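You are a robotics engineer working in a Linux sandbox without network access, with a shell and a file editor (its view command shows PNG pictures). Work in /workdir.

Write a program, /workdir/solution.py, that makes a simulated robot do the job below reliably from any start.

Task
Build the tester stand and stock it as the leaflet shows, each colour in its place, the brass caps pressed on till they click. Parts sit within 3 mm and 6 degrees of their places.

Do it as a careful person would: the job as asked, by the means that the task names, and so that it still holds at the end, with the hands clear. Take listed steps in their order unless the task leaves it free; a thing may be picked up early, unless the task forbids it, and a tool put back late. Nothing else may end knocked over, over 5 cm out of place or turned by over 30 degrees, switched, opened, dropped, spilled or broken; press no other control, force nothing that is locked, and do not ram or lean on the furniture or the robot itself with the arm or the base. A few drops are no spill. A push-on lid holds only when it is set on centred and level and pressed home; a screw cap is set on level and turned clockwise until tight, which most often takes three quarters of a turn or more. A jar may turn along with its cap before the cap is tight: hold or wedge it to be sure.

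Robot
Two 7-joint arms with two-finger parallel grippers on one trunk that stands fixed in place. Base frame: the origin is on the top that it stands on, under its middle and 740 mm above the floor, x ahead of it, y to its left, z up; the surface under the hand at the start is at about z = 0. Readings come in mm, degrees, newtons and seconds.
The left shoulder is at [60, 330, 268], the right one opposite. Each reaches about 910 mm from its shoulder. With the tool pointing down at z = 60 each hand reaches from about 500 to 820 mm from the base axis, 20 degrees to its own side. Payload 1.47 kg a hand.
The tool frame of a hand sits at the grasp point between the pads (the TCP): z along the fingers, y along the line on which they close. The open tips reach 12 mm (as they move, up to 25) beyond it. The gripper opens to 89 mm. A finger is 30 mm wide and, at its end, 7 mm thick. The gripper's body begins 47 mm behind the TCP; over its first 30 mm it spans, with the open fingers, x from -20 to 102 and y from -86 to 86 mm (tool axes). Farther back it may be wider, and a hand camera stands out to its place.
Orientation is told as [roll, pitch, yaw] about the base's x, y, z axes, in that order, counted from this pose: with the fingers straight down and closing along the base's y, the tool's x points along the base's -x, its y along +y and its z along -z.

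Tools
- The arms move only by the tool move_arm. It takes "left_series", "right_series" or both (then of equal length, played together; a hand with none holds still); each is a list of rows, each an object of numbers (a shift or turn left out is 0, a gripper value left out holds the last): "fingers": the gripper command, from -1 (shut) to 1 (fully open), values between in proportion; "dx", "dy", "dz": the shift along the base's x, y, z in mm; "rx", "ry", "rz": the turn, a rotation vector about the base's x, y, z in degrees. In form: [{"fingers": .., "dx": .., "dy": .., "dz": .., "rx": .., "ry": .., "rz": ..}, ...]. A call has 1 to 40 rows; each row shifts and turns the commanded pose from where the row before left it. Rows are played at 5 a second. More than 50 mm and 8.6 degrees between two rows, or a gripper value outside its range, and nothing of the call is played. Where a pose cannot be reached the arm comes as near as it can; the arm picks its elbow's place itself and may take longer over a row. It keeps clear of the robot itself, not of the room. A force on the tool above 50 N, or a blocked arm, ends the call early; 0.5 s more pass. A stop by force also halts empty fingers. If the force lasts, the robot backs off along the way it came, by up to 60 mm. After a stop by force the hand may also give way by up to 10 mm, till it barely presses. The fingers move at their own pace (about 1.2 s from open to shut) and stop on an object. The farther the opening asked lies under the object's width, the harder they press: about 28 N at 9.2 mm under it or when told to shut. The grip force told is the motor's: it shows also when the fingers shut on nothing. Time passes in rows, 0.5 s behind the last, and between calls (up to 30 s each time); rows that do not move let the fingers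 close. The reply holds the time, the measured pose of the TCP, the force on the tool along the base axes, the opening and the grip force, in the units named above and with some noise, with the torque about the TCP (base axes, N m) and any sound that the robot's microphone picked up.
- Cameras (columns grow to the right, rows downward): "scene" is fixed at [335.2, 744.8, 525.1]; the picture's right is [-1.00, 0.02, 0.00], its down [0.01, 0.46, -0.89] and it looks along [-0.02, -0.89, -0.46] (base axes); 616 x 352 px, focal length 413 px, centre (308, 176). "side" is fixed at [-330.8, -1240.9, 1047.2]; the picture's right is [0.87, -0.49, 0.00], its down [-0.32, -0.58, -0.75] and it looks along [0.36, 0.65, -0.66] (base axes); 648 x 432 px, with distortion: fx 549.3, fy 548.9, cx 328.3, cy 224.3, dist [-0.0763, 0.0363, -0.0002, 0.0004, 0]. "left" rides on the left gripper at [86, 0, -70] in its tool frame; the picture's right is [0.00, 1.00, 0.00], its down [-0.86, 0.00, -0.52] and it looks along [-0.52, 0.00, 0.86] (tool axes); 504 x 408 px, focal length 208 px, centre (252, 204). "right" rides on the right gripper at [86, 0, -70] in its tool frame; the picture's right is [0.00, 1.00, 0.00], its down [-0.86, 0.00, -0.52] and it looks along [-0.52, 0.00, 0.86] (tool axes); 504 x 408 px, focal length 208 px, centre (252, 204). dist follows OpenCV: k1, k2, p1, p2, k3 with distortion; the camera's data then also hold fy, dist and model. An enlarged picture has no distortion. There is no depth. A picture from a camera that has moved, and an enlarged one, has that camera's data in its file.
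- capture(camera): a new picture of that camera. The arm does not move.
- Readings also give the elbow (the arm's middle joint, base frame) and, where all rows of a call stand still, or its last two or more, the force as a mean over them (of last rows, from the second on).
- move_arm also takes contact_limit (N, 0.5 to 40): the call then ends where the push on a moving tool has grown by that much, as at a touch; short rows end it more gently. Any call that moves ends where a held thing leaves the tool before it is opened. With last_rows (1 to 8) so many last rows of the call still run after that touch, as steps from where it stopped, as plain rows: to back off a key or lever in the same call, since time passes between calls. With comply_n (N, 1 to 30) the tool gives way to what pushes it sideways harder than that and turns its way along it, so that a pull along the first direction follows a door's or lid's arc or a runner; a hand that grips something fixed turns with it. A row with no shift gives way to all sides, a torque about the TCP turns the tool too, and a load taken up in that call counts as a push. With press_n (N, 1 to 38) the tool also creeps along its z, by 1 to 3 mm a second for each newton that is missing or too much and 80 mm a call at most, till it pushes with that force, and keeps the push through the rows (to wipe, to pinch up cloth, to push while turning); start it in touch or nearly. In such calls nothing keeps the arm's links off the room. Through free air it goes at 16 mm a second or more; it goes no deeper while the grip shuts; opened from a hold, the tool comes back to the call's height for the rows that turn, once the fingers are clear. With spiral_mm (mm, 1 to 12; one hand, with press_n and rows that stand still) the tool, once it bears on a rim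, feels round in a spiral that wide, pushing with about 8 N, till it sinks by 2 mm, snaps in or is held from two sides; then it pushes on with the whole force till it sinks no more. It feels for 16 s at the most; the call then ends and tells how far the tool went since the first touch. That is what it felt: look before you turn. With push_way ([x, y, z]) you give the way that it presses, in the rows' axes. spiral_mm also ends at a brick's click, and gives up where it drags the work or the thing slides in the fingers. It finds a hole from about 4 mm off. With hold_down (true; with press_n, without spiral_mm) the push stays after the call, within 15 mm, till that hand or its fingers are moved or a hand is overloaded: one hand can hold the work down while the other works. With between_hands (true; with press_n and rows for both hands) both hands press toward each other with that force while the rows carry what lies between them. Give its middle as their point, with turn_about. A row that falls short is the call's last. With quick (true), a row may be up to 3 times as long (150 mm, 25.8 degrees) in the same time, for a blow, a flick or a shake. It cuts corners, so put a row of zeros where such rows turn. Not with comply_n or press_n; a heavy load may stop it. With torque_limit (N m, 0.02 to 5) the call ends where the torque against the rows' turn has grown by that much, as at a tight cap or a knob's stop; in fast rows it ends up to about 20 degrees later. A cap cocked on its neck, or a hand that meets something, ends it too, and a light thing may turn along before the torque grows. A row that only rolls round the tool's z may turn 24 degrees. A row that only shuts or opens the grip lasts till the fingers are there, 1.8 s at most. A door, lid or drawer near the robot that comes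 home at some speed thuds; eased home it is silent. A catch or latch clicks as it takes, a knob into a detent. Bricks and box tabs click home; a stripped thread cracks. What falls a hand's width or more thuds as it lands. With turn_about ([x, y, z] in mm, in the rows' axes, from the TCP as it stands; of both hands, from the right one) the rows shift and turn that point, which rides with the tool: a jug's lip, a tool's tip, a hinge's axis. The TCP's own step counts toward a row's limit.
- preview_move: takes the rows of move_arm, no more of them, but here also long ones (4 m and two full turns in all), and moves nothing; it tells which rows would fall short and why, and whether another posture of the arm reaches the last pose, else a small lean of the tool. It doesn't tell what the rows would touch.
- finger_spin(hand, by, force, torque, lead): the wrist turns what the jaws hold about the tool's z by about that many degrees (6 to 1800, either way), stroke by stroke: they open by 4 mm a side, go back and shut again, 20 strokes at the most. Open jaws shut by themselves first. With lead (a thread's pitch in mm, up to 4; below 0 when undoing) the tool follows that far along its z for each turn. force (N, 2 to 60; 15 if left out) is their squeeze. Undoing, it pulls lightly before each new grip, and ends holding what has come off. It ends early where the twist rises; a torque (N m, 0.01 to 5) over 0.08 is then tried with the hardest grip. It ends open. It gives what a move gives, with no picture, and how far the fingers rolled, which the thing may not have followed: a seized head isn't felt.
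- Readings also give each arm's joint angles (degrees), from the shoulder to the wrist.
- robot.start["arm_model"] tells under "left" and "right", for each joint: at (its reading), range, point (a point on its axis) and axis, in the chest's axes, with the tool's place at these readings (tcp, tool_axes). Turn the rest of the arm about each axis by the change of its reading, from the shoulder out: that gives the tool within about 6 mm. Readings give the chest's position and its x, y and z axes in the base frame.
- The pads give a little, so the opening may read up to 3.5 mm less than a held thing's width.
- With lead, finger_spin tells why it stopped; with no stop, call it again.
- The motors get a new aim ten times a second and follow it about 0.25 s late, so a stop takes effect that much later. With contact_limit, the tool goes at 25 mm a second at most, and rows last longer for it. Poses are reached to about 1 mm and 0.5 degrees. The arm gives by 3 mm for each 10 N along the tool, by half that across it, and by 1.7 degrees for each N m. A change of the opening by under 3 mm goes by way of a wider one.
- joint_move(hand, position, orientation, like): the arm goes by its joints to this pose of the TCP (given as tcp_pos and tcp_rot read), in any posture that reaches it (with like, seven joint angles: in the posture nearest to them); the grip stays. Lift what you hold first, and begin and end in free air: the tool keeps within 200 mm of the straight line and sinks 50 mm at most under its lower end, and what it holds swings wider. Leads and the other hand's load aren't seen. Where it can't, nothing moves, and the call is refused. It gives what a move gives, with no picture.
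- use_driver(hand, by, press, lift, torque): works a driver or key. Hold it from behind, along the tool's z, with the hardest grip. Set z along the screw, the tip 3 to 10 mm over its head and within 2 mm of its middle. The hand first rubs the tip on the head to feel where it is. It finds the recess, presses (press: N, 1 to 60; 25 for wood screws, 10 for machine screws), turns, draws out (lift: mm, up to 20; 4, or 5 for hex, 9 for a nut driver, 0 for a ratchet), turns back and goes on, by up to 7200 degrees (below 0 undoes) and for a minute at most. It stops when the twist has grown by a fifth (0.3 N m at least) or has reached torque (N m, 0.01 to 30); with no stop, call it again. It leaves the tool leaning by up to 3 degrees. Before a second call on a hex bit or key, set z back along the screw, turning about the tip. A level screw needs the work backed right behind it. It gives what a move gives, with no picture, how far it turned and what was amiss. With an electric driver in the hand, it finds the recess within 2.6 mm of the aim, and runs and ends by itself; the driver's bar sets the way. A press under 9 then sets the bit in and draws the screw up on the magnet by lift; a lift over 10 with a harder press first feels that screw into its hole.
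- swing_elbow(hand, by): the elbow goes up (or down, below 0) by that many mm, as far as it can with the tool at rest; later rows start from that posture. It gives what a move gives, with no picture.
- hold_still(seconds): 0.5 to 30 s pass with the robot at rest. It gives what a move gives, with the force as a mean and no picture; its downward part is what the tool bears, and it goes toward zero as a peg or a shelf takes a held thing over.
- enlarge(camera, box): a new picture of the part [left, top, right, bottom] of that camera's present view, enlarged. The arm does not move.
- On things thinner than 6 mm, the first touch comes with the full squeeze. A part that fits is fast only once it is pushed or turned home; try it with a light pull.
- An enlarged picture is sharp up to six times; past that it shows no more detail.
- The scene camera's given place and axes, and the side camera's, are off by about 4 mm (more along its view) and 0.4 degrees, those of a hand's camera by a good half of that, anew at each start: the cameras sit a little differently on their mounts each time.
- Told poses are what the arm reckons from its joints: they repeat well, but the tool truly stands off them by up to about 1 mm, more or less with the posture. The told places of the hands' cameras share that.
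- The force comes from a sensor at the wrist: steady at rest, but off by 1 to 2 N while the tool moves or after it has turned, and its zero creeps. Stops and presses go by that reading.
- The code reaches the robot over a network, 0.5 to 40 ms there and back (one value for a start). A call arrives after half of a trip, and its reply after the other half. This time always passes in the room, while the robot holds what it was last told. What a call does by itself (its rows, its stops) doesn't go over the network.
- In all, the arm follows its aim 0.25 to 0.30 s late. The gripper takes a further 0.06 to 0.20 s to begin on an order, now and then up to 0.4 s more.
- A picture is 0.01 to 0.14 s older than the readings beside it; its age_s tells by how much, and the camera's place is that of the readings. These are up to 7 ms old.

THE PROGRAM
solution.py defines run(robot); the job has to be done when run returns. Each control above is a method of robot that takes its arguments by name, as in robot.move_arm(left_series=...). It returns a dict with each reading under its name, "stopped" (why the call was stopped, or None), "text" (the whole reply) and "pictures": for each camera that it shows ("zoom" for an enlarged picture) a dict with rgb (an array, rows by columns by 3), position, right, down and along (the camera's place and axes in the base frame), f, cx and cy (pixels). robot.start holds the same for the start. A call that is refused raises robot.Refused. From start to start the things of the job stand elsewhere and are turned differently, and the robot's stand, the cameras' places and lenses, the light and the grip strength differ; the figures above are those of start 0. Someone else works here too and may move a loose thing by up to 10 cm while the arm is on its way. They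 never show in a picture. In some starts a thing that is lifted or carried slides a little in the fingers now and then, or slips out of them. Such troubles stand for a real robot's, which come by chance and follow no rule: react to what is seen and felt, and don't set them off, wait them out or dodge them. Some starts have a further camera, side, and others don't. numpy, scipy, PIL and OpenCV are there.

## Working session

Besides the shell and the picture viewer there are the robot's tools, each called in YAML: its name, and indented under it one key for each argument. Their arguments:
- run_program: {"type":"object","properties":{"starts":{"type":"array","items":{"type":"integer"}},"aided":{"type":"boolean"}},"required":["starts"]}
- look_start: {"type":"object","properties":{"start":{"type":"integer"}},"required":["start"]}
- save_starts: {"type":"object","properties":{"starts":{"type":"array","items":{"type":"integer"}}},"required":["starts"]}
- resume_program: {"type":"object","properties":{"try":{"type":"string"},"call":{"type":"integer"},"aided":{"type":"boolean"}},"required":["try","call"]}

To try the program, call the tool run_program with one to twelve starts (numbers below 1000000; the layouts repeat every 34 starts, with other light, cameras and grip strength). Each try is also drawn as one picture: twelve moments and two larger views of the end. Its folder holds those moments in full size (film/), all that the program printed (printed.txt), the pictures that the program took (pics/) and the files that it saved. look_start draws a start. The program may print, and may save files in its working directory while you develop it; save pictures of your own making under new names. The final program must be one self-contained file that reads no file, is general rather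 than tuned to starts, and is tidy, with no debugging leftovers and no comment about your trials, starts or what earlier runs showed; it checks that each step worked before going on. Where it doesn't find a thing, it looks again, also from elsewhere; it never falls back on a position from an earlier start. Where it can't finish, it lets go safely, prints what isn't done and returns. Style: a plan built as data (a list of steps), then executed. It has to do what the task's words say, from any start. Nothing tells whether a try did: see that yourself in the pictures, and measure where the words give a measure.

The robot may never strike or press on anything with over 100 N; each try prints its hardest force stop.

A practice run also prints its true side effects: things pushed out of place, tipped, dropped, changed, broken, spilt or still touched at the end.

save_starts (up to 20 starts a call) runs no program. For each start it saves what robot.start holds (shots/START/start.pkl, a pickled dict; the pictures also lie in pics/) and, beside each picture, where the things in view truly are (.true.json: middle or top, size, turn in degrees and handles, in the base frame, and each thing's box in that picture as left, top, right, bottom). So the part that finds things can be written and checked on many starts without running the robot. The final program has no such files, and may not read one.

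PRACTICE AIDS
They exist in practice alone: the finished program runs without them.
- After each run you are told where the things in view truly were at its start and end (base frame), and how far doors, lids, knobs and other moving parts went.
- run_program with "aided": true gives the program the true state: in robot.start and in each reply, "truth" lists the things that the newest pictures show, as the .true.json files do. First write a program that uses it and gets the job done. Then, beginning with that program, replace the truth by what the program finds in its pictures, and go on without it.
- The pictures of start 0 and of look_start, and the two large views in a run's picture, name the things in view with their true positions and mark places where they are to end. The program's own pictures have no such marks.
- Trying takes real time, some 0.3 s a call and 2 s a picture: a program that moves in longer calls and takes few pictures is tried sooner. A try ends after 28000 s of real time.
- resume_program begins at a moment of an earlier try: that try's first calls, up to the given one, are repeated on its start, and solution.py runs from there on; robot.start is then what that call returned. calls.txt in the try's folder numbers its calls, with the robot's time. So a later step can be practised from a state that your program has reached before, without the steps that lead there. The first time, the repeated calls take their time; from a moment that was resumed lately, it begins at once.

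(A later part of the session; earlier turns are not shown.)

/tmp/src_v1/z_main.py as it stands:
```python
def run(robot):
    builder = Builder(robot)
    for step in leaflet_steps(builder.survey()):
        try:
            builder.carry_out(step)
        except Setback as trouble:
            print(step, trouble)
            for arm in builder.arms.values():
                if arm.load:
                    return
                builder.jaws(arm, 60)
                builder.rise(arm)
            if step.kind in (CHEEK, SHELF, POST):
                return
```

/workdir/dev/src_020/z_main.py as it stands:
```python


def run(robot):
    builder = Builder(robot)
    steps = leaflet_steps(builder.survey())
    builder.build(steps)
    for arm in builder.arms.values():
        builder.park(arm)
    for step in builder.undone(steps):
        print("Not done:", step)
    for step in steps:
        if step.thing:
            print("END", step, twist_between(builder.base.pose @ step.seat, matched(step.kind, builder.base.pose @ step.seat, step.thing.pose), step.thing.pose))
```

```bash
cd /workdir && cat src/g_grasping.py
```

```text
# ---------------------------------------------------------------- choosing a grasp

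TILTS = [side * tilt for tilt in (8, 15, 22, 30, 37, 45, 52, 60, 75, 90) for side in (1, -1)] + [0]
PAD = 15.5
RELEASE_GAP = 7.0
STANDOFF = 75.0
WORST_COST = 16.0

# The jaws come with `opening` and shut to `width`. `hold` is the part's pose in the tool frame,
# `part` its pose on the table.
Grasp = namedtuple("Grasp", "cost width opening hold")
Reach = namedtuple("Reach", "cost part joints")
Choice = namedtuple("Choice", "cost thing arm grasp pick place")


def grasps(grips, frame=np.eye(4), spare=16.0):
    """The ways to take each grip, given in `frame`; the hand may lean about its closing line."""
    out = []
    for grip, tilt in itertools.product(grips, TILTS):
        sine, cosine = np.sin(np.radians(tilt)), np.cos(np.radians(tilt))
        ahead = (grip.reach - PAD * cosine) * np.clip(tilt / 45, -1, 1)
        tool = (frame @ turn(z=grip.across) @ shift(grip.x - ahead, 0, grip.tip + PAD * abs(sine))
                @ turn(y=tilt) @ DOWN @ shift(z=-tip_reach(grip.width)))
        out.append(Grasp(grip.cost + (tilt / 40) ** 2 + abs(tilt) / 100, grip.width,
                         min(grip.width + spare, OPEN), inverse(tool)))
    return out


def handholds(thing):
    """Grasps across a part as it lies; they serve to put it elsewhere."""
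    lying = laid(thing.kind, rest_of(thing.kind, thing.pose))
    size = np.ptp(apply(lying, thing.kind.corners), axis=0)
    grips = [Grip(across, size[1 - k], x, max(size[2] / 2 - 12, 1.5), min(size[k] / 2 - 1.5, 14),
                  1 + size[1 - k] / 80 + abs(x) / 60)
             for k, across in ((0, 0), (1, 90), (0, 180), (1, 270)) if size[1 - k] < OPEN - 8
             for x in span(45 * (size[k] > 200), 45)]
    return grasps(grips, inverse(lying), 10.0)


def touches(thing):
    """The ways to set the shut finger tips just over a part as it lies."""
    lying = laid(thing.kind, rest_of(thing.kind, thing.pose))
    top = apply(lying, thing.kind.corners)[:, 2].max()
    return grasps([Grip(across, 0, 0, top + 3, 27, 0) for across in range(0, 360, 45)], inverse(lying), 0.0)


class Planner(Finder):
    """Finds a hand, a grasp and postures that take a thing from where it is to a goal."""

    # The more whim, the less likely it is that a choice that has failed is made again.
    whim = 0.0

    def approaches(self, thing, grasp, poses, opening):
        """Those poses of the thing at which the open hand can come straight down on it."""
        poses = np.array(poses).reshape(-1, 4, 4)
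        poses = poses[(poses @ inverse(grasp.hold))[:, 2, 2] < -0.2]
        if not len(poses):
            return []
        lifts = (2 * lies_flat(thing.kind, poses[0]), 8, 25, 50, 80, 120)
        tools = np.array([shift(z=lift) @ poses @ inverse(grasp.hold) for lift in lifts])
        balls, solids = hand_balls(opening), self.solids(thing) + MAST + FEET + self.keep_out[:1]
        clear = room(carried(tools, balls), solids + [TABLE], 15.0)
        shut = room(carried(tools[0], finger_balls(grasp.width)), solids + [TABLE], 5.0)
        own = room(carried(np.linalg.inv(poses) @ tools, balls), thing.kind.solids, 5.0)
        free = np.vstack([clear, shut + 1, own]).min(0) > 1.2
        cost = (1.5 * ramp(clear[1:].min(0), 8, 1) + ramp(tools[0, :, 2, 2], -0.75, -0.25)
                + self.whim * self.random.random(len(poses))
                + sum(3 * ramp(np.linalg.norm((tools[0] - miss) * [1, 1, 1, 0.02], axis=(1, 2)), 1.2, 0.5)
                      for miss in thing.misses))
        return sorted(zip(cost[free], poses[free]), key=lambda option: option[0])

    def reach(self, arm, thing, grasp, approaches, bound):
        """The approach that suits the arm best, if it costs less than the bound."""
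        body = np.vstack([hand_balls(grasp.opening), carried(grasp.hold, thing.kind.balls)])
        parked = link_poses(self.other(arm).hand, PARKED)
        others = np.vstack([*link_balls(self.other(arm).hand, parked), carried(parked[-1], hand_balls(OPEN))])
        solids, best = self.solids(thing), None
        options = []
        for cost, part in approaches:
            joints = postures(arm.hand, part @ inverse(grasp.hold), 5.0)
            if len(joints):
                costs = cost + strain(arm.hand, joints)
                order = np.argsort(costs)[:24]
                options.append((costs[order], part, joints[order]))
        for costs, part, joints in sorted(options, key=lambda option: option[0][0]):
            if costs[0] > bound:
                break
            spare = self.arm_room(arm, joints, body, solids, others).min(1)
            costs = np.where(spare > 0, costs + ramp(spare, 30, 0), np.inf)
            cost, low = costs.min(), joints[np.argmin(costs)]
            if cost < bound:
                high = self.nearest_posture(arm, shift(z=HOVER) @ part @ inverse(grasp.hold), low)
                if (high is not None and np.abs(high - low).max() < 45
                        and self.arm_room(arm, high, body, solids, others).min() > 0):
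                    best, bound = Reach(cost, part, low), cost
        return best

    def choose(self, thing, starts, goals, options, bound=WORST_COST):
        """The best of the optional grasps to take the thing from a start to a goal, or None."""
        best = None
        starts, goals = ([T for given in poses for T in alike(thing.kind, given)] for poses in (starts, goals))
        for grasp in sorted(options, key=lambda grasp: grasp.cost):
            if grasp.cost + 1.2 > bound:
                break
            picks = self.approaches(thing, grasp, starts, grasp.opening)
            places = picks and self.approaches(thing, grasp, goals, grasp.width + RELEASE_GAP)
            for arm in self.arms.values() if places else ():
                cost = grasp.cost + 0.4 * (np.abs(self.other(arm).joints - PARKED).max() > 12)
                pick = self.reach(arm, thing, grasp, picks, bound - cost - 0.3)
                place = pick and self.reach(arm, thing, grasp, places, bound - cost - pick.cost)
                if place:
                    bound = cost + pick.cost + place.cost
                    best = Choice(bound, thing, arm, grasp, pick, place)
        return best

    def usable(self, thing):
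        """The grasps of any sort with which some arm can take the thing from where it is."""
        return [grasp for grasp in grasps(thing.kind.grips) + handholds(thing)
                if any(self.holds(thing, thing.pose, [grasp]))]

    def holds(self, thing, T, options):
        """Each of the optional grasps with each arm that can have it on the thing at this pose."""
        for grasp in options:
            approaches = self.approaches(thing, grasp, alike(thing.kind, T), grasp.opening)
            for arm in self.arms.values():
                reach = self.reach(arm, thing, grasp, approaches, WORST_COST - grasp.cost)
                if reach:
                    yield Choice(grasp.cost + reach.cost, thing, arm, grasp, reach, reach)

    def meeting(self, give, take, twist):
        """The two moves, joined at a pose of the thing in the air that suits both arms; or None."""
        thing, moves, best, bound = give.thing, (give, take), None, 10.0
        frames = twisted(np.eye(4), np.c_[self.random.uniform((300, -150, 390), (480, 150, 480), (1500, 3)),
                                          Rotation.random(1500, self.random).as_rotvec(degrees=True)])
        parts = frames[:, None] @ pose(-thing.kind.middle) @ np.array([np.eye(4), turn(z=twist)])
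        tools = parts @ np.array([inverse(move.grasp.hold) for move in moves])
        facing = (tools[..., 2, 2] < 0.15) & (tools[..., 1, 2] * [SIDE[move.arm.hand] for move in moves] < -0.3)
        for pair, hands in itertools.islice(zip(parts[facing.all(1)], tools[facing.all(1)]), 40):
            reaches = [self.reach(move.arm, thing, move.grasp, [(0, part)], bound) for move, part in zip(moves, pair)]
            if all(reaches) and reaches[0].cost + reaches[1].cost < bound:
                limbs = [np.vstack(link_balls(move.arm.hand, link_poses(move.arm.hand, reach.joints)))
                         for move, reach in zip(moves, reaches)]
                hands = carried(hands, hand_balls(OPEN))
                back = self.nearest_posture(
                    take.arm, pair[1] @ inverse(take.grasp.hold) @ shift(z=-STANDOFF), reaches[1].joints)
                if (back is not None and np.abs(back - reaches[1].joints).max() < 30
                        and min(ball_room(limbs[k], np.vstack([limbs[1 - k], hands[1 - k]])) for k in (0, 1)) > 35
                        and room(hands, self.solids(thing) + MAST).min() > 35):
                    bound = reaches[0].cost + reaches[1].cost
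                    best = give._replace(place=reaches[0]), take._replace(pick=reaches[1]._replace(joints=back))
        return best

    def relay(self, thing, seat):
        """Two moves that take a long part to its seat from hand to hand, or None."""
        if thing.kind.radius < 100:
            return None
        ways = itertools.product(self.holds(thing, thing.pose, handholds(thing)),
                                 self.holds(thing, seat, grasps(thing.kind.grips)), thing.kind.turns)
        backing = np.array([shift(z=-back) for back in np.linspace(0, STANDOFF, 4)])

        def apart(give, take, twist):
            giver = carried(inverse(give.grasp.hold) @ backing, hand_balls(give.grasp.width + RELEASE_GAP))
            taker = carried(turn(z=twist) @ inverse(take.grasp.hold) @ backing, hand_balls(take.grasp.opening))
            return min(ball_room(giver[0], taker).min(), ball_room(giver, taker[0]).min()) > 22

        ways = sorted((way for way in ways if way[0].arm is not way[1].arm), key=lambda way: way[0].cost + way[1].cost)
        meetings = (self.meeting(*way) for way in ways if apart(*way))
        return first(itertools.islice(meetings, 8))

    def clear_spots(self, thing, count=6):
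        """Clear places on the table or on a board, amid the other things; the handiest come first."""
        others = self.resting(thing)
        sides = [other.middle()[1] for other in others]
        points = lattice(np.arange(160, 580, 20), np.arange(min(sides), max(sides), 20), [0])
        probes = np.c_[points, np.zeros(len(points))]
        low = room(probes[:, None], self.solids(thing) + MAST + FEET, 100.0)
        for board in (other for other in others if other.kind is BOARD):
            inside = (BOARD.corners.max(0) - np.abs(apply(inverse(board.pose), points)))[:, :2].min(1)
            beside = room(probes[:, None] + [0, 0, 9, 0], self.solids(thing, board), 100.0)
            low, points[inside > 0, 2] = np.where(inside > 0, np.minimum(inside, beside), low), 9
        high = room(probes[:, None] + [0, 0, 110, 0], self.solids(thing) + MAST + FEET, 130.0)
        stretch = np.min([np.abs(np.linalg.norm((points - at)[:, :2], axis=1) - 400) for at in SHOULDER.values()], 0)
        cost = (3 * ramp(low, 80, 20) + 2 * ramp(high, 130, 60) + stretch / 100
                + np.linalg.norm(points - thing.middle(), axis=1) / 400)
        spots = []
        for k in np.argsort(cost):
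            if low[k] > 25 and len(spots) < count and all(np.linalg.norm(points[k] - spot) > 110 for spot in spots):
                spots.append(points[k])
        return spots

    def poses_at(self, thing, spot, rest):
        """The poses in which the thing lies at a spot as `rest` says, clear of all else."""
        kind = thing.kind
        yaws = [0] if kind.round and abs(rest[2, 2]) > 0.5 else range(0, 360, 45)
        poses = np.array([pose(spot) @ turn(z=yaw) @ laid(kind, rest) for yaw in yaws])
        floor = [other for other in self.resting() if other.kind is BOARD and spot[2] > 0]
        return list(poses[room(carried(poses, kind.balls), self.solids(thing, *floor) + MAST + FEET) > 12])

    def detour(self, thing, seat):
        """A move to a clear spot, from where the thing gets to its seat in one or two more."""
        options = self.choose(thing, [seat], [seat], grasps(thing.kind.grips)) and self.usable(thing)
        for spot in self.clear_spots(thing) if options else ():
            goals = [seat]
            for rest in thing.kind.rests:
                onward = self.choose(thing, self.poses_at(thing, spot, rest), goals, grasps(thing.kind.grips), 10)
                if onward:
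                    goals.append(onward.pick.part)
                    choice = self.choose(thing, [thing.pose], goals[-1:], options)
                    if choice:
                        return choice
        for spot in self.clear_spots(thing) if options else ():
            if np.linalg.norm(spot - thing.middle()) > 80:
                rest = rest_of(thing.kind, thing.pose)
                choice = self.choose(thing, [thing.pose], self.poses_at(thing, spot, rest), options)
                if choice:
                    return choice
        return None

    def clearing(self, thing, seat, movable):
        """A move that takes another part out of the way of the thing, or off its seat."""
        balls = carried(np.array([thing.pose, seat]), thing.kind.balls)
        near = {other: room(balls, other.solids(), 100.0).min() for other in movable if other is not thing}
        for other in sorted((other for other in near if near[other] < 100), key=near.get)[:4]:
            known, other.pose = other.pose, None
            helps = self.usable(thing) and self.choose(thing, [seat], [seat], grasps(thing.kind.grips))
            other.pose = known
            options = helps and self.usable(other)
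            for spot in self.clear_spots(other) if options else ():
                if room(balls, [block((1, 1, 1), spot)], 200.0).min() > 140:
                    goals = [T for rest in (np.eye(4), rest_of(other.kind, known)) for T in self.poses_at(other, spot, rest)]
                    choice = self.choose(other, [known], goals, options)
                    if choice:
                        return choice
        return None

    def nudge(self, thing):
        """A move that drags the thing by its top to where it has more room, or None."""
        balls, foot = carried(thing.pose, thing.kind.balls), thing.corners()[:, 2].min()
        walls = [solid for solid in self.solids(thing) + MAST + FEET + self.keep_out
                 if solid.pose[2, 3] + np.abs(solid.pose[2, :3]) @ solid.half > foot + 4]
        paths = np.array([[pose(way * length) for length in (6, 15, 25, 40)] for way in spokes(16)])
        rooms = room(carried(paths, balls), walls)
        ends = apply(paths[:, -1], thing.middle()[None])[:, 0]
        worth = (rooms[:, -1] + 0.3 * room(np.c_[ends + 90 * UP, np.zeros(len(ends))][:, None], walls, 120.0)
                 - 0.15 * np.linalg.norm(ends - 350 * AHEAD, axis=1) + 4 * self.whim * self.random.random(len(ends)))
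        free = rooms.min(1) > min(room(balls, walls), 0) - 1
        choices = sorted(self.holds(thing, thing.pose, touches(thing)), key=lambda choice: choice.cost)
        for k, choice in itertools.product([k for k in np.argsort(-worth) if free[k]], choices[:12]):
            hand = carried(paths[k] @ choice.pick.part @ inverse(choice.grasp.hold), hand_balls(0))
            if room(hand, self.solids(thing) + MAST + self.keep_out).min() > 3:
                return choice._replace(place=choice.pick._replace(part=paths[k, -1] @ choice.pick.part))
        return None
```

```bash
cd /workdir && cat src/h_building.py src/z_main.py
```

```text
# ---------------------------------------------------------------- the plan


class Step:
    """One part goes `depth` deep into its seat on the base.

    It rests on the parts of the steps in `bearers`; those of the steps in `lids` shut its way in.
    """

    def __init__(self, kind, colour, seat, depth, bearers=(), click=False):
        self.kind, self.colour, self.seat, self.depth = kind, colour, seat, depth
        self.bearers, self.click, self.lids = bearers, click, ()
        self.socket = self.thing = None
        self.clicked, self.tries, self.setbacks = False, 0, 0

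    def __str__(self):
        return f"{Thing(self.kind, self.colour)} at {self.seat[0, 3]:+.0f} mm"


def leaflet_steps(colours):
    """The leaflet's steps in their order, for these colours of the columns."""
    columns = list(zip(colours, COLUMNS))
    cheeks = [Step(CHEEK, None, shift(x, 26, 10) @ turn(z=90), 16) for x in (-132, 132)]
    shelf = Step(SHELF, None, shift(0, 26, 70), 20, cheeks)
    bottles = [Step(BOTTLE, colour, shift(x, 26, 75), 15, [shelf]) for colour, x in columns]
    jars = [Step(JAR, colour, shift(x, -32, 10), 16) for colour, x in columns]
    plates = [Step(PLATE, colour, shift(x, -72, 10), 16) for colour, x in columns]
    posts = [Step(POST, None, shift(x, 70, 10), 16) for x in (-110, 110)]
    sign = Step(SIGN, None, shift(0, 70, 166), 66, posts)
    caps = sign.lids = [Step(CAP, None, shift(z=212) @ post.seat, 10, [post], click=True) for post in posts]
    return [*cheeks, shelf, *bottles, *jars, *plates, *posts, sign, *caps]


# ---------------------------------------------------------------- keeping track of the table


class Surveyor(Planner):
    """Knows the things of the job and where their seats are."""

    def __init__(self, robot):
        super().__init__(robot)
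        self.base, self.leaflet, self.rack, self.board = (Thing(kind) for kind in (BASE, LEAFLET, RACK, BOARD))
        layout = leaflet_steps(COLOURS)
        self.seats = [Socket(step.kind, self.base, step.seat) for step in layout]
        self.sockets = [Socket(kind, self.rack, T) for kind, T, _ in RACK_PLACES] + self.seats
        self.parts = sorted((Thing(step.kind, step.colour) for step in layout),
                            key=lambda part: all(part.kind is not kind for kind, *_ in RACK_PLACES))
        self.things = [self.base, self.leaflet, self.rack, self.board, *self.parts]
        self.locked, self.movable = [], self.parts

    def missing(self):
        return [thing for thing in self.things if thing.pose is None]

    def find(self, things, views):
        """Searches the views for those of the things that have no pose."""
        for thing in things:
            if thing.pose is None and thing not in self.locked:
                fit = self.search(thing, views)
                if fit and convincing(fit) and fit.count > len(thing.kind.edges) / 8:
                    self.settle(thing, fit.pose)
                    self.track(thing, views)

    def refresh(self, views):
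        """Searches the views for what is lost, and for what is not at its place any more."""
        if views:
            self.find(self.things, views)
            gone = []
            for thing in self.resting(*self.locked):
                if (thing.pose is not None and refuted(self.still_fit(thing, self.sights(thing, views)))
                        and not self.track(thing, views)):
                    self.settle(thing, None)
                    gone.append(thing)
            self.find(gone, views)

    def examine(self, thing):
        """Looks at a part closely from all round, to be sure how it lies."""
        views = self.look_round(thing.middle(), max(90, thing.kind.radius + 30))
        if views:
            poses = [fit.pose for fit in (self.near_fit(thing, views), self.search(thing, views)) if fit]
            fit = max((self.tried(thing, views, T @ way) for T in poses for way in (np.eye(4), thing.kind.flip)), key=merit)
            self.settle(thing, fit.pose if plausible(fit) else None)
            if thing.pose is not None:
                self.track(thing, views)
            self.refresh(views)
        thing.doubtful = thing.pose is None

    def survey(self):
        """Finds everything on the table, and gives the steps that the leaflet shows."""
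        flat, views, colours = [self.base, self.rack, self.board], [], None
        self.keep_out = fences(680, -520, 520) + [UNSEEN]
        for again in range(3):
            views += self.sweep(UNSEEN_TOP + 30, bool(again))
            for arm in self.arms.values():
                arm.cast = colour_cast([arm.wide["rgb"]] + [view.rgb for view in views if view.arm is arm])
            for count in (1, 4):
                self.find(self.things[:count], views)
                self.calibrate(flat, views)
            self.find(self.parts, views)
            colours = self.leaflet.pose is not None and self.read_leaflet(self.leaflet, views)
            if colours and not self.missing():
                break
        if not colours or self.base.pose is None:
            raise Setback("the base is not found" if colours else "the leaflet cannot be read")
        sides = [thing.middle()[1] for thing in self.resting()]
        self.keep_out = fences(self.leaflet.pose[0, 3] + 238, min(sides) - 120, max(sides) + 120)
        for arm in reversed(self.arms.values()):
            views += self.circle(arm, min(
                (thing for thing in flat if thing.pose is not None),
                key=lambda t: abs(np.linalg.norm(t.middle() - SHOULDER[arm.hand]) - 450) - 130 * (t is self.base)).middle())
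        self.calibrate(flat, views)
        for thing in self.resting():
            thing.doubtful = not thing.upright()
        steps = leaflet_steps(colours)
        for step, socket in zip(steps, self.seats):
            step.socket = socket
        return steps

    def seat(self, step):
        """Where the part has to end, given how the base and the bearers really stand."""
        T = step.socket.pose()
        if len(step.bearers) == 1:
            bearer, = step.bearers
            drawn = bearer.socket.pose()
            return matched(bearer.kind, bearer.thing.pose, drawn) @ inverse(drawn) @ T
        if step.bearers:
            left, right = (apply(b.thing.pose, UP * b.kind.corners[:, 2].max()) for b in step.bearers)
            return pose([*(left + right)[:2] / 2, T[2, 3]]) @ turn(z=heading(right - left))
        return T

    def suited(self, step):
        return [thing for thing in self.parts if (thing.kind, thing.colour) == (step.kind, step.colour)]

    def undone(self, steps):
        """Notes which part sits in each seat, and gives the steps that are still to do."""
        for step in steps:
            step.thing = next((thing for thing in self.suited(step) if thing.socket is step.socket), None)
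            step.clicked &= step.thing is not None
        done = [step for step in steps if step.thing and step.click == step.clicked]
        self.locked = [fast.thing for step in done for fast in ([step] if step.click else step.bearers)]
        self.movable = [thing for thing in self.parts if thing not in [step.thing for step in done]]
        return [step for step in steps if step not in done]


# ---------------------------------------------------------------- building

WIGGLES = (1.0, 1.7, 2.5, 3.3)
PECKS = sorted(lattice(span(1.8, 0.9), span(0.7, 0.7), [0]), key=lambda spot: np.linalg.norm(spot * [1, 1.5, 0]))[1:]
TRIES = 10


class Builder(Surveyor):
    """Carries out the steps."""

    def approach(self, choice, wary):
        """Brings the hand down to a thing and gives its pose; if wary, checks its neighbours too."""
        thing, arm, grasp = choice.thing, choice.arm, choice.grasp
        self.park(self.other(arm))
        self.hover(arm, choice.pick.part @ inverse(grasp.hold), choice.pick.joints)
        wide = [self.look(arm)] if wary else []
        for other in self.resting(thing) if wary else ():
            near = not other.socket and min(solid_distance(solid, thing.middle()) for solid in other.solids()) < 160
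            if near and refuted(self.still_fit(other, self.sights(other, wide))) and not self.track(other, wide):
                raise Setback(f"the {other} is not where it was")
        views = []
        for height in (22, 0):
            views.append(self.look(arm, thing.corners()))
            if not self.follow(thing, views):
                self.settle(thing, None)
                raise Setback(f"the {thing} is not where it was")
            part = matched(thing.kind, thing.pose, choice.pick.part)
            if misfit(thing.kind, part, choice.pick.part) > 12:
                raise Setback(f"the {thing} has moved")
            tool = part @ inverse(grasp.hold)
            free = False
            if not height and lies_flat(thing.kind, part):
                self.grope(arm, tool, grasp)
            else:
                free = self.glide(arm, shift(z=height) @ tool, 30 if height else 3,
                                  width=grasp.opening, contact_limit=8 if height else 5)
            if arm.tool[2, 3] > tool[2, 3] + height + 3:
                thing.doubtful = not free
                thing.misses.append(tool)
                raise Setback(f"the hand does not get down to the {thing}")
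        return part

    def pick(self, choice, wary):
        """Takes a thing and lifts it clear."""
        thing = choice.thing
        if not self.clasp(choice, self.approach(choice, wary)):
            thing.doubtful = True
            thing.misses.append(choice.arm.tool)
            raise Setback(f"the jaws missed the {thing}")
        self.rise(choice.arm)

    def drag(self, choice):
        """Presses lightly on a thing and draws it along."""
        thing, arm = choice.thing, choice.arm
        thing.misses.clear()
        self.approach(choice, False)
        thing.doubtful = True
        self.lower(arm, 8)
        way = choice.place.part @ inverse(choice.pick.part)
        self.play(arm, np.outer([0] * 3 + [0.05] * 20, [*way[:3, 3], 0, 0, 0]), press_n=3, push_way=[0, 0, -1])
        self.ease(arm)
        self.rise(arm)
        self.jaws(arm, OPEN)
        self.settle(thing, way @ thing.pose)

    def grope(self, arm, tool, grasp):
        """Feels for the floor beside a flat part, and lifts the tips so that they just clear it as they shut."""
        if self.glide(arm, shift(z=7) @ tool, 4, contact_limit=5):
            self.lower(arm, 14)
            self.glide(arm, shift(z=0.4 + tip_reach(grasp.width) - tip_reach(grasp.opening)) @ arm.tool)

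    def clasp(self, choice, part):
        """Shuts the jaws on the thing, which has the pose `part`; tells whether they hold it."""
        thing, arm, grasp = choice.thing, choice.arm, choice.grasp
        self.jaws(arm, 0)
        if max(grasp.width - 3.8, 1.5) < arm.width < grasp.width + 2:
            offset = twist_between(arm.tool, arm.tool @ grasp.hold, part)
            arm.load, arm.gripped, thing.socket, thing.lost_at = thing, arm.width, None, None
            arm.hold = twisted(np.eye(4), offset * [1, 0, 1, 0, 1, 0])[0] @ grasp.hold
        return bool(arm.load)

    def hand_over(self, give, take):
        """Passes the load from the hand of the move `give` to that of the move `take`."""
        thing, giver, taker = give.thing, give.arm, take.arm
        self.travel(giver, give.place.joints)
        self.travel(taker, take.pick.joints)
        if not self.track_load(giver, [self.look(giver), self.look(giver, thing.corners())]):
            raise Setback(f"the {thing} is not seen in the fingers")
        part = matched(thing.kind, thing.pose, take.pick.part)
        tool = part @ inverse(take.grasp.hold)
        self.glide(taker, tool @ shift(z=-STANDOFF), width=take.grasp.opening)
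        if self.glide(taker, tool, 5, contact_limit=4):
            giver.load = None
            giver.load = None if self.clasp(take, part) else thing
        free = taker if giver.load else giver
        self.jaws(free, free.width + RELEASE_GAP + 1)
        self.glide(free, free.aim @ shift(z=-STANDOFF), 8)
        self.park(free)
        if giver.load:
            raise Setback(f"the {taker.hand} hand does not get hold of the {thing}")

    def glance(self, arm, step):
        """A wide and a close view of the load and its seat."""
        near = np.vstack([arm.load.corners(), apply(self.seat(step), step.kind.corners)])
        return [self.look(arm), self.look(arm, near)]

    def take_aim(self, arm, step, views):
        """Sees where the seat is; gives the tool's goal."""
        if not self.track(self.base, views[-2:]):
            raise Setback("the base is not where it was")
        for bearer in (under.thing for under in step.bearers):
            fit = self.fit(bearer, self.sights(bearer, views), bearer.pose, SWAYED, bearer.pose)
            if fit.edges > 0.4:
                bearer.pose = fit.pose
            elif fit.edges < 0.3 and refuted(fit):
                raise Setback(f"the {bearer} is not where it was")
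        return matched(step.kind, self.seat(step), arm.load.pose) @ inverse(arm.hold)

    def line_up(self, arm, step, slid):
        """Brings the load, which may have slid, to just above its seat; tells whether the way was free."""
        views = self.glance(arm, step)
        if slid and not self.track_load(arm, views):
            raise Setback(f"the {arm.load} is not seen in the fingers")
        if not self.glide(arm, shift(z=step.depth + 5) @ self.take_aim(arm, step, views), contact_limit=5):
            return False
        tool = self.take_aim(arm, step, views + self.glance(arm, step))
        for _ in range(3):
            if misfit(step.kind, shift(z=arm.tool[2, 3] - tool[2, 3]) @ tool @ arm.hold, arm.load.pose) < 0.6:
                break
            self.glide(arm, shift(z=step.depth + 4) @ tool @ inverse(arm.tool) @ arm.aim, contact_limit=5)
        return True

    def lower(self, arm, distance):
        """Lets the tool down slowly, till it has gone that far or touches something."""
        rows = int(np.ceil(distance))
        for done in range(0, rows, 40):
            if self.climb(arm, [-distance / rows] * min(rows - done, 40), contact_limit=3)["stopped"]:
                return

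    def sink(self, arm, step):
        """Lowers the load into its seat and tells whether it is home.

        Where it catches it is wiggled; over bearers, which would sway along, it is set on anew.
        """
        def proud():
            return arm.load.pose[2, 3] - self.seat(step)[2, 3]

        aim = arm.aim
        self.lower(arm, proud() + 1)
        remedies, before = list(PECKS if step.bearers else WIGGLES), step.depth - 2
        while proud() > 2.5 and (remedies or proud() < before - 2) and not (step.click and self.clicked):
            sinking, before = proud() < before - 2, proud()
            if sinking:
                self.push(arm, 6, int(3 + min(proud(), 30) / 3))
            elif step.bearers:
                spot = apply(aim, remedies.pop(0)) - arm.aim[:3, 3]
                self.play(arm, np.c_[[2.5 * UP, spot * [1, 1, 0]], np.zeros((2, 3))])
                self.lower(arm, proud() + 1)
            else:
                self.wiggle(arm, remedies.pop(0))
        for force in (8, 13, 18) if step.click else (8,):
            if -3 < proud() < step.depth - 4 and (force == 8 or not self.clicked):
                self.push(arm, force, 4)
        self.ease(arm)
        return self.clicked if step.click else abs(proud()) < 2.5

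    def release(self, arm):
        arm.load = None
        self.jaws(arm, arm.width + RELEASE_GAP + 1)
        self.rise(arm)

    def put(self, arm, step, reach):
        """Carries the load to the step's seat, puts it in and lets go."""
        thing, taken, self.clicked = arm.load, arm.hold, False
        self.hover(arm, reach.part @ inverse(arm.hold), reach.joints)
        for slid in (True, True, False, True):
            if not slid:
                arm.hold, thing.pose = taken, arm.tool @ taken
            if self.line_up(arm, step, slid) and self.sink(arm, step) or step.click and self.clicked:
                thing.pose, thing.socket, step.clicked = step.socket.pose(), step.socket, step.click
                return self.release(arm)
            self.track_load(arm, [self.look(arm), self.look(arm, thing.corners())])
            tool = matched(step.kind, self.seat(step), thing.pose) @ inverse(arm.hold)
            if arm.tool[2, 3] < tool[2, 3] + step.depth - 3:
                self.glide(arm, pose([*arm.tool[:2, 3], tool[2, 3] + step.depth + 3], tool[:3, :3]), 3, contact_limit=8)
            self.rise(arm)
        thing.doubtful = True
        raise Setback(f"the {thing} does not go in")

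    def confirm(self, arm, thing, step):
        """Checks by sight that the part stays in its seat, and right down in it."""
        views = [self.look(arm), self.look(arm, thing.corners())]
        self.track(self.base, views)
        if step.clicked:
            return
        sights = self.sights(thing, views)
        fit = likeliest([self.still_fit(thing, sights), self.fit(thing, sights, shift(z=8) @ thing.pose, PROUD)], 0.15)
        if plausible(fit):
            self.settle(thing, fit.pose)
        elif not self.track(thing, views):
            self.settle(thing, None)
        if thing.socket is not step.socket:
            thing.doubtful = True
            raise Setback(f"the {thing} is not seen in its seat")

    def set_down(self, arm, reach):
        """Carries the load to a clear spot, lowers it till it rests there and lets go."""
        thing = arm.load
        self.hover(arm, reach.part @ inverse(arm.hold), reach.joints)
        self.track_load(arm, [self.look(arm), self.look(arm, thing.corners())])
        tool = matched(thing.kind, reach.part, thing.pose) @ inverse(arm.hold)
        if self.glide(arm, shift(z=8) @ tool, contact_limit=4):
            self.lower(arm, 10)
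        self.release(arm)
        if not self.track(thing, [self.look(arm), self.look(arm, thing.corners())]):
            self.settle(thing, None)
            raise Setback(f"the {thing} does not stay where it was put")

    def carry_out(self, step):
        """Puts a part into the step's seat, or makes a move that has to come before that."""
        loose = [thing for thing in self.suited(step) if thing in self.movable and thing.pose is not None]
        for thing in loose:
            if thing.doubtful:
                self.examine(thing)
        loose = [thing for thing in loose if thing.pose is not None]
        if not step.click and any(thing.socket is step.socket for thing in loose):
            return
        if not loose or self.base.pose is None:
            raise Setback("the part or the base is not found")
        if any(lid.clicked for lid in step.lids):
            raise Setback("the way into the seat is shut")
        seat, self.whim = self.seat(step), max(step.setbacks - 1, 0)
        nudge = first(self.nudge(thing) for thing in loose if len(thing.misses) > 2)
        if nudge:
            return self.drag(nudge)
        choices = [self.choose(thing, [thing.pose], [seat], grasps(thing.kind.grips)) for thing in loose]
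        direct = min(filter(None, choices), key=lambda choice: choice.cost, default=None)
        moves = [direct] if direct else first(self.relay(thing, seat) for thing in loose)
        if not moves:
            return self.make_way(step, seat, loose)
        self.pick(moves[0], wary=not step.setbacks)
        if not direct:
            self.hand_over(*moves)
        self.put(moves[-1].arm, step, moves[-1].place)
        self.confirm(moves[-1].arm, moves[-1].thing, step)

    def make_way(self, step, seat, loose):
        """Lays one of the step's parts better, or clears another part away, or drags the first free."""
        movable = [thing for thing in self.movable if thing.pose is not None]
        choice = (first(self.detour(thing, seat) for thing in loose)
                  or first(self.clearing(thing, seat, movable) for thing in loose))
        if choice:
            self.pick(choice, wary=not step.setbacks)
            return self.set_down(choice.arm, choice.place)
        nudge = first(self.nudge(thing) for thing in loose if not self.usable(thing))
        if nudge:
            return self.drag(nudge)
        for thing in loose:
            thing.doubtful = True
        raise Setback("there is no way to take the part")

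    def unload(self, arm):
        """Puts the load down at a clear spot, if the arm reaches one."""
        thing, grasp = arm.load, Grasp(0, arm.gripped, arm.gripped + RELEASE_GAP, arm.hold)
        self.rise(arm)
        self.park(self.other(arm))
        for lift, rest, spot in itertools.product((0, 5, 15), thing.kind.rests, self.clear_spots(thing)):
            goals = [shift(z=lift) @ T for goal in self.poses_at(thing, spot, rest) for T in alike(thing.kind, goal)]
            reach = self.reach(arm, thing, grasp, self.approaches(thing, grasp, goals, grasp.opening), 10)
            if reach:
                return self.set_down(arm, reach)

    def let_go(self, arm):
        """Frees the hand and lifts it; a load is first put down, at worst right where it is."""
        if arm.load:
            with contextlib.suppress(Setback):
                self.unload(arm)
        if arm.load:
            arm.load.doubtful = True
            self.glide(arm, shift(z=-arm.load.corners()[:, 2].min() - 3) @ arm.aim, contact_limit=4)
        if arm.load or arm.squeeze > 2:
            self.release(arm)
        self.rise(arm)

    def recover(self, step):
        """Frees the hands and finds out how things stand after a setback in this step, if any."""
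        for arm in self.arms.values():
            if arm.load or np.abs(arm.joints - PARKED).max() > 12:
                self.let_go(arm)
                self.jaws(arm, OPEN)
                self.refresh([self.look(arm)])
        for thing in self.missing():
            if thing.pose is None and thing.lost_at is not None:
                place, thing.lost_at = thing.lost_at * [1, 1, 0], None
                self.refresh(self.look_round(place))
        stuck = step and step.setbacks % 3 == 0
        if stuck or self.missing():
            views = self.sweep(CRUISE, True)
            for thing in self.suited(step) if stuck and views else ():
                if thing.doubtful and thing.pose is not None and not thing.socket:
                    self.settle(thing, None)
            self.refresh(views)

    def build(self, steps):
        """Does the steps in their order, till a last look all round shows that they hold."""
        upset, reviewed, last = False, False, None
        for _ in range(4 * len(steps)):
            step = None
            try:
                if upset:
                    upset = False
                    self.recover(last)
                undone = self.undone(steps)
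                due = [step for step in undone if step.kind is undone[0].kind and step.tries < TRIES]
                if due:
                    step, reviewed = min(due, key=lambda step: step.setbacks // 3), False
                    step.tries += 1
                    self.carry_out(step)
                elif undone or reviewed:
                    return
                else:
                    reviewed = True
                    self.refresh(self.look_round(self.base.middle(), 170))
            except Setback as trouble:
                print(f"{step or 'looking round'}: {trouble}")
                upset, last = True, step
                if step:
                    step.setbacks += 1

    def withdraw(self):
        """Leaves both hands empty and clear of the work."""
        for arm in self.arms.values():
            for action in (self.let_go, self.park):
                with contextlib.suppress(Setback):
                    action(arm)


def run(robot):
    builder = Builder(robot)
    try:
        steps = builder.survey()
    except Setback as trouble:
        builder.withdraw()
        print("Nothing is done:", trouble)
        return
    builder.build(steps)
    builder.withdraw()
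    undone = builder.undone(steps)
    print("Not done: " + "; ".join(map(str, undone)) if undone else "The stand is built and stocked.")
```

```bash
cd /workdir && sed -n 28,52p src/f_finding.py && cat dev/dbg.py dev/drop.py dev/ed.py && cat dev/replay.py && cat dev/t23.py; ls dev runs | tail -120
```

```text
def convincing(fit):
    return fit.edges > 0.27 and fit.paint > 0.15 and merit(fit) > 0.45


def plausible(fit):
    """Whether a fit will do for a thing that is expected there; glare may bleach its colour."""
    if not fit.kind.grips:
        return fit.edges > 0.36
    return convincing(fit) or fit.edges > 0.55 and fit.paint > 0.04


def refuted(fit):
    """Whether the views show the fit's place well, and nothing like the thing there."""
    return fit.count > 40 and not plausible(fit) and fit.edges < (0.3 if fit.kind.grips and fit.paint > 0.1 else 0.55)


def likeliest(fits, margin=0.04, score=merit):
    """The first of the fits, unless a later and odder one is clearly better."""
    return fits[np.argmax([score(fit) - k * margin - bool(k) * 3 / (fit.count + 5) for k, fit in enumerate(fits)])]


def stood(kind, T):
    """The pose in which the thing would rest squarely on the floor nearest to it."""
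    lying, middle = laid(kind, rest_of(kind, T)), apply(T, kind.middle)

# ---- development logging
import pickle as _pickle, time as _time, traceback as _tb, builtins as _b
np.set_printoptions(suppress=True, precision=1, linewidth=200)
class _D: log=None; t=0; looks=[]; calls=0; cap=1000; hook=None; b=None; truth=None
class _Cap(Exception): pass
def _log(*a):
    if _D.log is None: _D.log=open('log.txt','w')
    _b.print('%4d %4.0f'%(_D.calls,_D.t),*a,file=_D.log,flush=True)
def print(*a):
    _log('##',*a); _b.print(_D.calls,*a)
def _wrap(cls,name,after=None,before=None):
    old=getattr(cls,name)
    def new(self,*a,**k):
        c=before(self,*a,**k) if before else None
        r=old(self,*a,**k)
        if after: after(self,r,c,*a,**k)
        return r
    setattr(cls,name,new)
class _Robot:
    def __init__(s,r): s.r=r; s.start=r.start; s.Refused=r.Refused
    def __getattr__(s,n):
        f=getattr(s.r,n)
        def g(**k):
            _D.calls+=1
            if _D.calls>_D.cap or _time.process_time()>2500: raise _Cap()
            try: r=f(**k)
            except s.Refused as e: _log('REFUSED',n,str(e)[:200]); raise
            _D.t=r.get('t',_D.t); _D.truth=r.get('truth')
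            if r.get('stopped') and 'changed by as much' not in r['stopped']: _log('   STOPPED',n,r['stopped'][:200])
            tx=r.get('text','')
            for l in tx.split('\n'):
                if any(w in l for w in('sound','heard','click','thud','went since')): _log('   TEXT',l[:200])
            return r
        return g
def _state(m): return [(t.kind.name,t.colour,t.pose,m.sockets.index(t.socket) if t.socket else None) for t in m.things]
def _look(m,v,c,arm,*a,**k):
    v.n=_D.calls; _D.b=m
    _D.looks.append(dict(n=_D.calls,truth=_D.truth,hand=arm.hand,tool=arm.tool,mount=arm.mount,cast=arm.cast,f=v.f,centre=v.centre,width=arm.width,joints={h:x.joints for h,x in m.arms.items()},other=m.other(arm).balls(),load=m.things.index(arm.load) if arm.load else None,things=_state(m)))
_wrap(Finder,'look',_look)
_names={id(v):k for k,v in dict(FLAT=FLAT,LOOSE=LOOSE,STANDING=STANDING,STILL=STILL,FIRM=FIRM,SWAYED=SWAYED,PROUD=PROUD,GRIPPED=GRIPPED,SLID=SLID,SLIPPED=SLIPPED).items()}
def _fit(m,f,c,thing,sights,expected,sigma,frame=None):
    fr=central(thing.kind,expected[None])[0] if frame is None else frame
    if len(sights)<5: _log('  fit',thing,[s.view.n for s in sights],'%d/%d n%d'%(100*f.edges,100*f.paint,f.count),_names.get(id(sigma),''),twist_between(fr,expected,f.pose),'' if plausible(f) else 'BAD')
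_wrap(Finder,'fit',_fit)
_wrap(Finder,"search",lambda m,f,c,thing,views,*a,**k:_log('  search',thing,f and ('%d/%d n%d'%(100*f.edges,100*f.paint,f.count),apply(f.pose,thing.kind.middle).round().tolist(),round(angle(f.pose[:3,2],UP))),'' if convincing(f) else 'BAD'))
_wrap(Finder,'calibrate',lambda m,r,c,th,views:_log('  mounts',len(views),*[twist_between(np.eye(4),np.eye(4),a.mount).round(2).tolist() for a in m.arms.values()]))
def _play(m,r,c,arm,steps,width=None,**o):
    _log('  play',arm.hand[0],len(steps),np.sum(steps,0),'w%.1f'%arm.width,'F',arm.force,'err',np.r_[arm.tool[:3,3]-arm.aim[:3,3],rotvec(arm.tool@inverse(arm.aim))],'moved',arm.tool[:3,3]-c[:3,3],r['stopped'] or '')
_wrap(Mover,'play',_play,lambda m,arm,*a,**k:arm.tool)
_wrap(Mover,'swing',lambda m,r,c,arm,j,*a:_log('  swing',arm.hand[0],arm.joints.round().astype(int).tolist(),arm.tool[:3,3].round(),'dq %.0f'%np.abs(arm.joints-j).max()))
def _pick(m,ch,*a,**k):
    th=ch.thing
    _log('PICK',th,th.middle().round(),'tilt %d'%angle(th.pose[:3,2],UP),ch.arm.hand,'%.1f'%ch.cost,'w%g'%ch.grasp.width,'lean %d'%round(np.degrees(np.arctan2(ch.grasp.hold[0,2],-ch.grasp.hold[2,2]))),'to',apply(ch.place.part,th.kind.middle).round(),'tilt %d'%angle(ch.place.part[:3,2],UP))
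_wrap(Builder,'pick',None,_pick)
_wrap(Builder,'sink',lambda m,r,c,arm,step:_log('SINK',step,r,'proud %.1f'%(arm.load.pose[2,3]-m.seat(step)[2,3]),'calls',_D.calls-c,'at',twist_between(step.socket.pose(),matched(step.kind,step.socket.pose(),arm.load.pose),arm.load.pose)),lambda *a:_D.calls)
_wrap(Builder,'examine',lambda m,r,c,th:_log('EXAMINED',th,th.pose is not None and (th.middle().round().tolist(),round(angle(th.pose[:3,2],UP)))))
_wrap(Builder,'survey',lambda m,r,c:_log('SURVEYED',[str(t) for t in m.missing()],'pinned',sum(bool(t.socket) for t in m.parts),'base',m.base.middle(),'%.1f'%heading(m.base.pose[:3,0])))
_run=run
def run(robot):
    t=_time.time()
    try: _run(_Robot(robot))
    except _Cap: print('CAPPED')
    except Exception: _log(_tb.format_exc()); _b.print(_tb.format_exc()[-300:])
    import resource
    _log('END real %.0f cpu %.0f rss %d'%(_time.time()-t,_time.process_time(),resource.getrusage(0).ru_maxrss//1024))
    _pickle.dump(_D.looks,open('looks.pkl','wb'))
_wrap(Builder,'drag',None,lambda m,ch:_log('DRAG',ch.thing,ch.thing.middle().round(),'%.1f'%ch.cost,(ch.place.part[:3,3]-ch.pick.part[:3,3]).round()))


# ---- development: forced drops
_D.cap=1350; _D.plan=None; _D.pending=None; _D.seen={}
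def _release(m,arm):
    _log('DROP',arm.load,arm.load.middle().round())
    m.jaws(arm,arm.width+9); m.jaws(arm,0)
def _after_clasp(m,r,c,ch,*a,**k):
    if not r or m.other(ch.arm).width<OPEN-1 and gap(m.other(ch.arm).tool,ch.arm.tool)[0]<300: return
    if _D.plan is None:
        _D.rng=g=np.random.default_rng(int(abs(m.base.middle()[:2].round(-1)@[1000,1]))+SALT)
        _D.plan=[(KINDS[i],g.integers(COUNT[KINDS[i]])) for i in g.choice(len(KINDS),NDROP,replace=False,p=np.array(WEIGHT)/sum(WEIGHT))]
    kind=ch.thing.kind; n=_D.seen[kind]=_D.seen.get(kind,-1)+1
    if (kind,n) in _D.plan:
        if _D.rng.random()<0.75:
            m.climb(ch.arm,[_D.rng.uniform(25,110)/5]*5); _release(m,ch.arm)
        _D.pending=_D.rng.uniform(0.1,0.8)
_wrap(Builder,'clasp',_after_clasp)
def _before_swing(m,arm,joints,*a):
    if _D.pending and arm.load:
        u,_D.pending=_D.pending,None
        m.swing(arm,arm.joints+(joints-arm.joints)*u); _release(m,arm)
_wrap(Mover,'swing',None,_before_swing)
_wrap(Builder,'hand_over',lambda m,r,c,a,b:_log('HANDED',a.thing),lambda m,a,b:_log('HANDOVER',a.thing,'%.1f %.1f'%(a.place.cost,b.pick.cost),'then w%g'%b.grasp.width))
KINDS=[CHEEK,SHELF,BOTTLE,JAR,PLATE,POST,SIGN,CAP]; COUNT={CHEEK:2,SHELF:1,BOTTLE:4,JAR:4,PLATE:4,POST:2,SIGN:1,CAP:2}
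SALT=1; NDROP=4; WEIGHT=[1,1,1,1,1.3,1.2,1.6,1.6]
def sub(path, old, new, count=1):
    path='/workdir/'+path
    s=open(path).read(); assert old in s, (path, old); open(path,'w').write(s.replace(old,new,count))
from vis import *
import lib
np.set_printoptions(suppress=True,precision=1,linewidth=200)
K={k.name:k for k in (LEAFLET,BASE,RACK,BOARD,CHEEK,POST,SIGN,PLATE,SHELF,BOTTLE,JAR,CAP)}
class Run:
    def __init__(s,d):
        s.d=glob.glob(f'/workdir/runs/{d}*')[0] if not d.startswith('/') else d
        s.L={l['n']:l for l in pickle.load(open(s.d+'/looks.pkl','rb'))}
        P=sorted((p for p in glob.glob(s.d+'/pics/*.png') if '/000_' not in p),key=lambda p:int(p.split('/')[-1].split('_')[0])); s.P=dict(zip(sorted(s.L),P[max(len(P)-len(s.L),0):]))
    def finder(s,n):
        l=s.L[n]; f=Finder.__new__(Finder); f.random=np.random.default_rng(0); f.keep_out=[]; f.sockets=[]; f.arms={h:Arm(h) for h in HANDS}; f.things=[]
        for k,c,T,h in l['things']:
            t=Thing(K[k],c); t.pose=T; f.things.append(t)
        return f
    def view(s,n,f):
        l=s.L[n]; a=f.arms[l['hand']]; a.tool,a.mount,a.cast,a.width,a.joints=l['tool'],l['mount'],l['cast'],l['width'],l['joints'][l['hand']]
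        a.load=f.things[l['load']] if l['load'] is not None else None
        rgb=cv2.imread(s.P[n])[:,:,::-1]
        balls=np.vstack([a.limbs(),l['other']])
        bl=placed(a.tool,hand_solids(a.width))+MAST+[block([1.8*r]*3,at) for *at,r in balls]
        return View(dict(f=l['f'],cx=l['centre'][0]+.5,cy=l['centre'][1]+.5,rgb=rgb),a,bl)
    def after(s,n):
        ks=sorted(s.L); i=ks.index(n)
        while i+1<len(ks) and ks[i+1]==ks[i]+1: i+=1
        return ks[min(i+1,len(ks)-1)]
def paint(f,v,scale=1,gain=1.4,only=None):
    im=cv2.resize(np.clip(v.rgb[:,:,::-1]*gain,0,255).astype(np.uint8),None,fx=scale,fy=scale,interpolation=cv2.INTER_CUBIC)
    for th in only or f.things:
        if th.pose is None: continue
        m=f.sights(th,[v])[0].matches(th.kind,th.pose,2)
        if m is None: continue
        for u,w in ((v.pixels(apply(inverse(v.camera()),m.points))+0.5)*scale-0.5).round().astype(int):
            if u>=0 and w>=0: im[w:w+2,u:u+2]=(0,255,0) if th is v.arm.load else (0,0,255)
    return im
if __name__=='__main__':
    ims=[]
    for a in sys.argv[1:]:
        if '_' in a: R=Run(a); continue
        n=min(k for k in R.L if k>=int(a)); f=R.finder(R.after(n)); l=R.L[n]; l2=R.L[R.after(n)]
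        if l['load'] is not None:
            f.things[l['load']].pose=l['tool']@inverse(l2['tool'])@f.things[l['load']].pose if l2['load']==l['load'] else l['things'][l['load']][2]
        im=paint(f,R.view(n,f)); cv2.putText(im,str(n),(3,13),0,.45,(0,255,255),1); ims.append(im)
    mont(ims,min(len(ims),3 if len(ims) in(3,5,6,9) else 4))
from replay import *
R=Run('031_start51'); n=max(k for k in R.L if k<=145); l=R.L[n]
b=Builder.__new__(Builder); f=R.finder(n); b.__dict__.update(f.__dict__); b.whim=0
for h,a in b.arms.items(): a.joints=l['joints'][h]; a.tool=link_poses(h,a.joints)[-1]; a.width=46
b.keep_out=fences(b.things[1].pose[0,3]+238,-700,500)
th=[t for t in b.things if str(t)=='pink serum bottle'][0]; seat=b.things[0].pose@shift(-31,26,75)
ch=b.choose(th,[th.pose],[seat],grasps(BOTTLE.grips)); arm=ch.arm; print(ch.cost,arm.hand,ch.pick.joints,ch.place.joints)
arm.load,arm.hold,arm.width=th,ch.grasp.hold,30
tool=ch.place.part@inverse(arm.hold); print('height',b.hover_height(arm,tool))
for dx in (0,.3,-.3):
  for lift in (0,50,60,70,80,90,100,110): print(lift,b.nearest_posture(arm,shift(z=lift)@tool@turn(x=dx),ch.place.joints),end=' ')
  print()
world10.pkl
world11.pkl
world12.pkl
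world13.pkl
world14.pkl
world2.pkl
world3.pkl
world7.pkl
world8.pkl

runs:
002_start0
003_start0
004_start1
005_start1
006_start1
007_start1
008_start1
009_start13
010_start13
011_start1
012_start0
012_start1
012_start10
012_start11
012_start2
012_start3
012_start4
012_start5
012_start6
012_start7
012_start8
012_start9
013_start0
013_start10
013_start11
013_start12
013_start13
013_start3
013_start7
013_start8
014_start47
015_start13
015_start14
015_start15
015_start2
016_start13
016_start14
016_start15
016_start2
017_start14
018_start14
019_start14
020_start13
020_start14
020_start15
020_start2
021_start14
021_start2
022_start13
022_start14
022_start15
022_start2
023_start13
024_start0
024_start1
024_start10
024_start11
024_start12
024_start3
024_start4
024_start5
024_start6
024_start7
024_start8
024_start9
025_start0
025_start11
025_start13
025_start14
025_start16
025_start17
025_start18
025_start19
025_start2
025_start5
025_start7
025_start8
026_start0
026_start3
027_start0
027_start3
028_start3
029_start0
029_start5
030_start37
031_start40
031_start41
031_start42
031_start43
031_start44
031_start45
031_start46
031_start47
031_start48
031_start49
031_start50
031_start51
032_start68
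032_start69
032_start70
032_start71
032_start72
032_start73
032_start75
032_start77
032_start79
032_start80
032_start86
032_start87
```

```bash
cd /workdir && grep -E '##|DROP|EXAMINED|DRAG|HANDOVER|STOPPED' runs/032_start73/log.txt | cut -c1-170; echo; grep -E 'SINK' runs/032_start73/log.txt | tail -14 | cut -c1-170
```

```text
  53  122 DROP cheek [ 324. -395.  153.]
  55  126 ## cheek at -132 mm: the cheek slipped out of the fingers
  66  143 EXAMINED cheek ([325.0, -395.0, 49.0], 0)
 262  432 DROP pink cream jar [367.  95.  56.]
 264  435 ## pink cream jar at -31 mm: the pink cream jar slipped out of the fingers
 276  456 EXAMINED pink cream jar ([364.0, 104.0, 30.0], 0)
 486  770 DROP forked post [ 459. -339.  194.]
 488  772 ## forked post at +110 mm: the forked post slipped out of the fingers
 499  798 EXAMINED forked post ([579.0, -338.0, 24.0], 98)
 506  827    STOPPED move_arm stopped in row 8 (right hand): the held thing left the tool; the commanded pose is now the measured one
 506  827 ## forked post at +110 mm: the forked post slipped out of the fingers
 513  838 EXAMINED forked post ([676.0, -349.0, 15.0], 86)
 518  848 ## forked post at +110 mm: the forked post has moved
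 541  892 ## forked post at +110 mm: the forked post has moved
 548  904 ## forked post at +110 mm: the forked post has moved
 555  914 ## forked post at +110 mm: the forked post has moved
 580  963 ## forked post at +110 mm: the forked post has moved
 588  973 ## forked post at +110 mm: the forked post has moved
 814 1280 ## header sign at +0 mm: the header sign does not go in
 836 1317 EXAMINED header sign ([363.0, 155.0, 35.0], 0)
1029 1608 ## header sign at +0 mm: the header sign does not go in
1049 1636 EXAMINED header sign ([361.0, 157.0, 35.0], 0)
1234 1894 ## header sign at +0 mm: the header sign does not go in
1268 1955 EXAMINED header sign ([461.0, -225.0, 27.0], 0)
1351 2090 ## CAPPED

 619 1025 SINK forked post at +110 mm True proud -0.9 calls 7 at [ 0.1  0.9 -0.9  0.1 -0.  -0.2]
 675 1101 SINK header sign at +0 mm False proud 45.1 calls 33 at [ 2.9 -1.3 45.1  0.3 -3.2  0.3]
 720 1159 SINK header sign at +0 mm False proud 45.1 calls 33 at [ 3.8  0.9 45.1  0.5 -2.9 -0.1]
 765 1218 SINK header sign at +0 mm False proud 43.6 calls 33 at [ 4.9 -0.5 43.6  0.2 -3.3  0.2]
 810 1277 SINK header sign at +0 mm False proud 43.2 calls 33 at [ 3.3  0.4 43.2  0.5 -3.2  0.1]
 890 1406 SINK header sign at +0 mm False proud 19.6 calls 37 at [ 1.5  0.4 19.6  0.4 -2.9 -0.1]
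 936 1472 SINK header sign at +0 mm False proud 18.7 calls 34 at [ 0.2  0.6 18.7  0.2 -2.3  0.5]
 982 1538 SINK header sign at +0 mm False proud 18.5 calls 34 at [ 0.8  0.4 18.5  0.3 -1.6 -0.1]
1025 1602 SINK header sign at +0 mm False proud 18.4 calls 34 at [ 1.   2.  18.4  0.1 -1.5  0.1]
1100 1712 SINK header sign at +0 mm False proud 46.1 calls 33 at [ 3.7  0.5 46.1  0.2 -2.8  0.1]
1143 1772 SINK header sign at +0 mm False proud 46.1 calls 33 at [ 3.7 -1.  46.1  0.6 -2.6 -0.1]
1185 1830 SINK header sign at +0 mm False proud 46.0 calls 33 at [ 3.7 -0.7 46.   0.3 -2.5  0.2]
1230 1890 SINK header sign at +0 mm False proud 45.5 calls 33 at [ 4.1 -1.1 45.5  0.2 -2.7 -0. ]
1325 2052 SINK header sign at +0 mm False proud 21.5 calls 38 at [ 2.   2.1 21.5  0.2 -3.   0.4]
```

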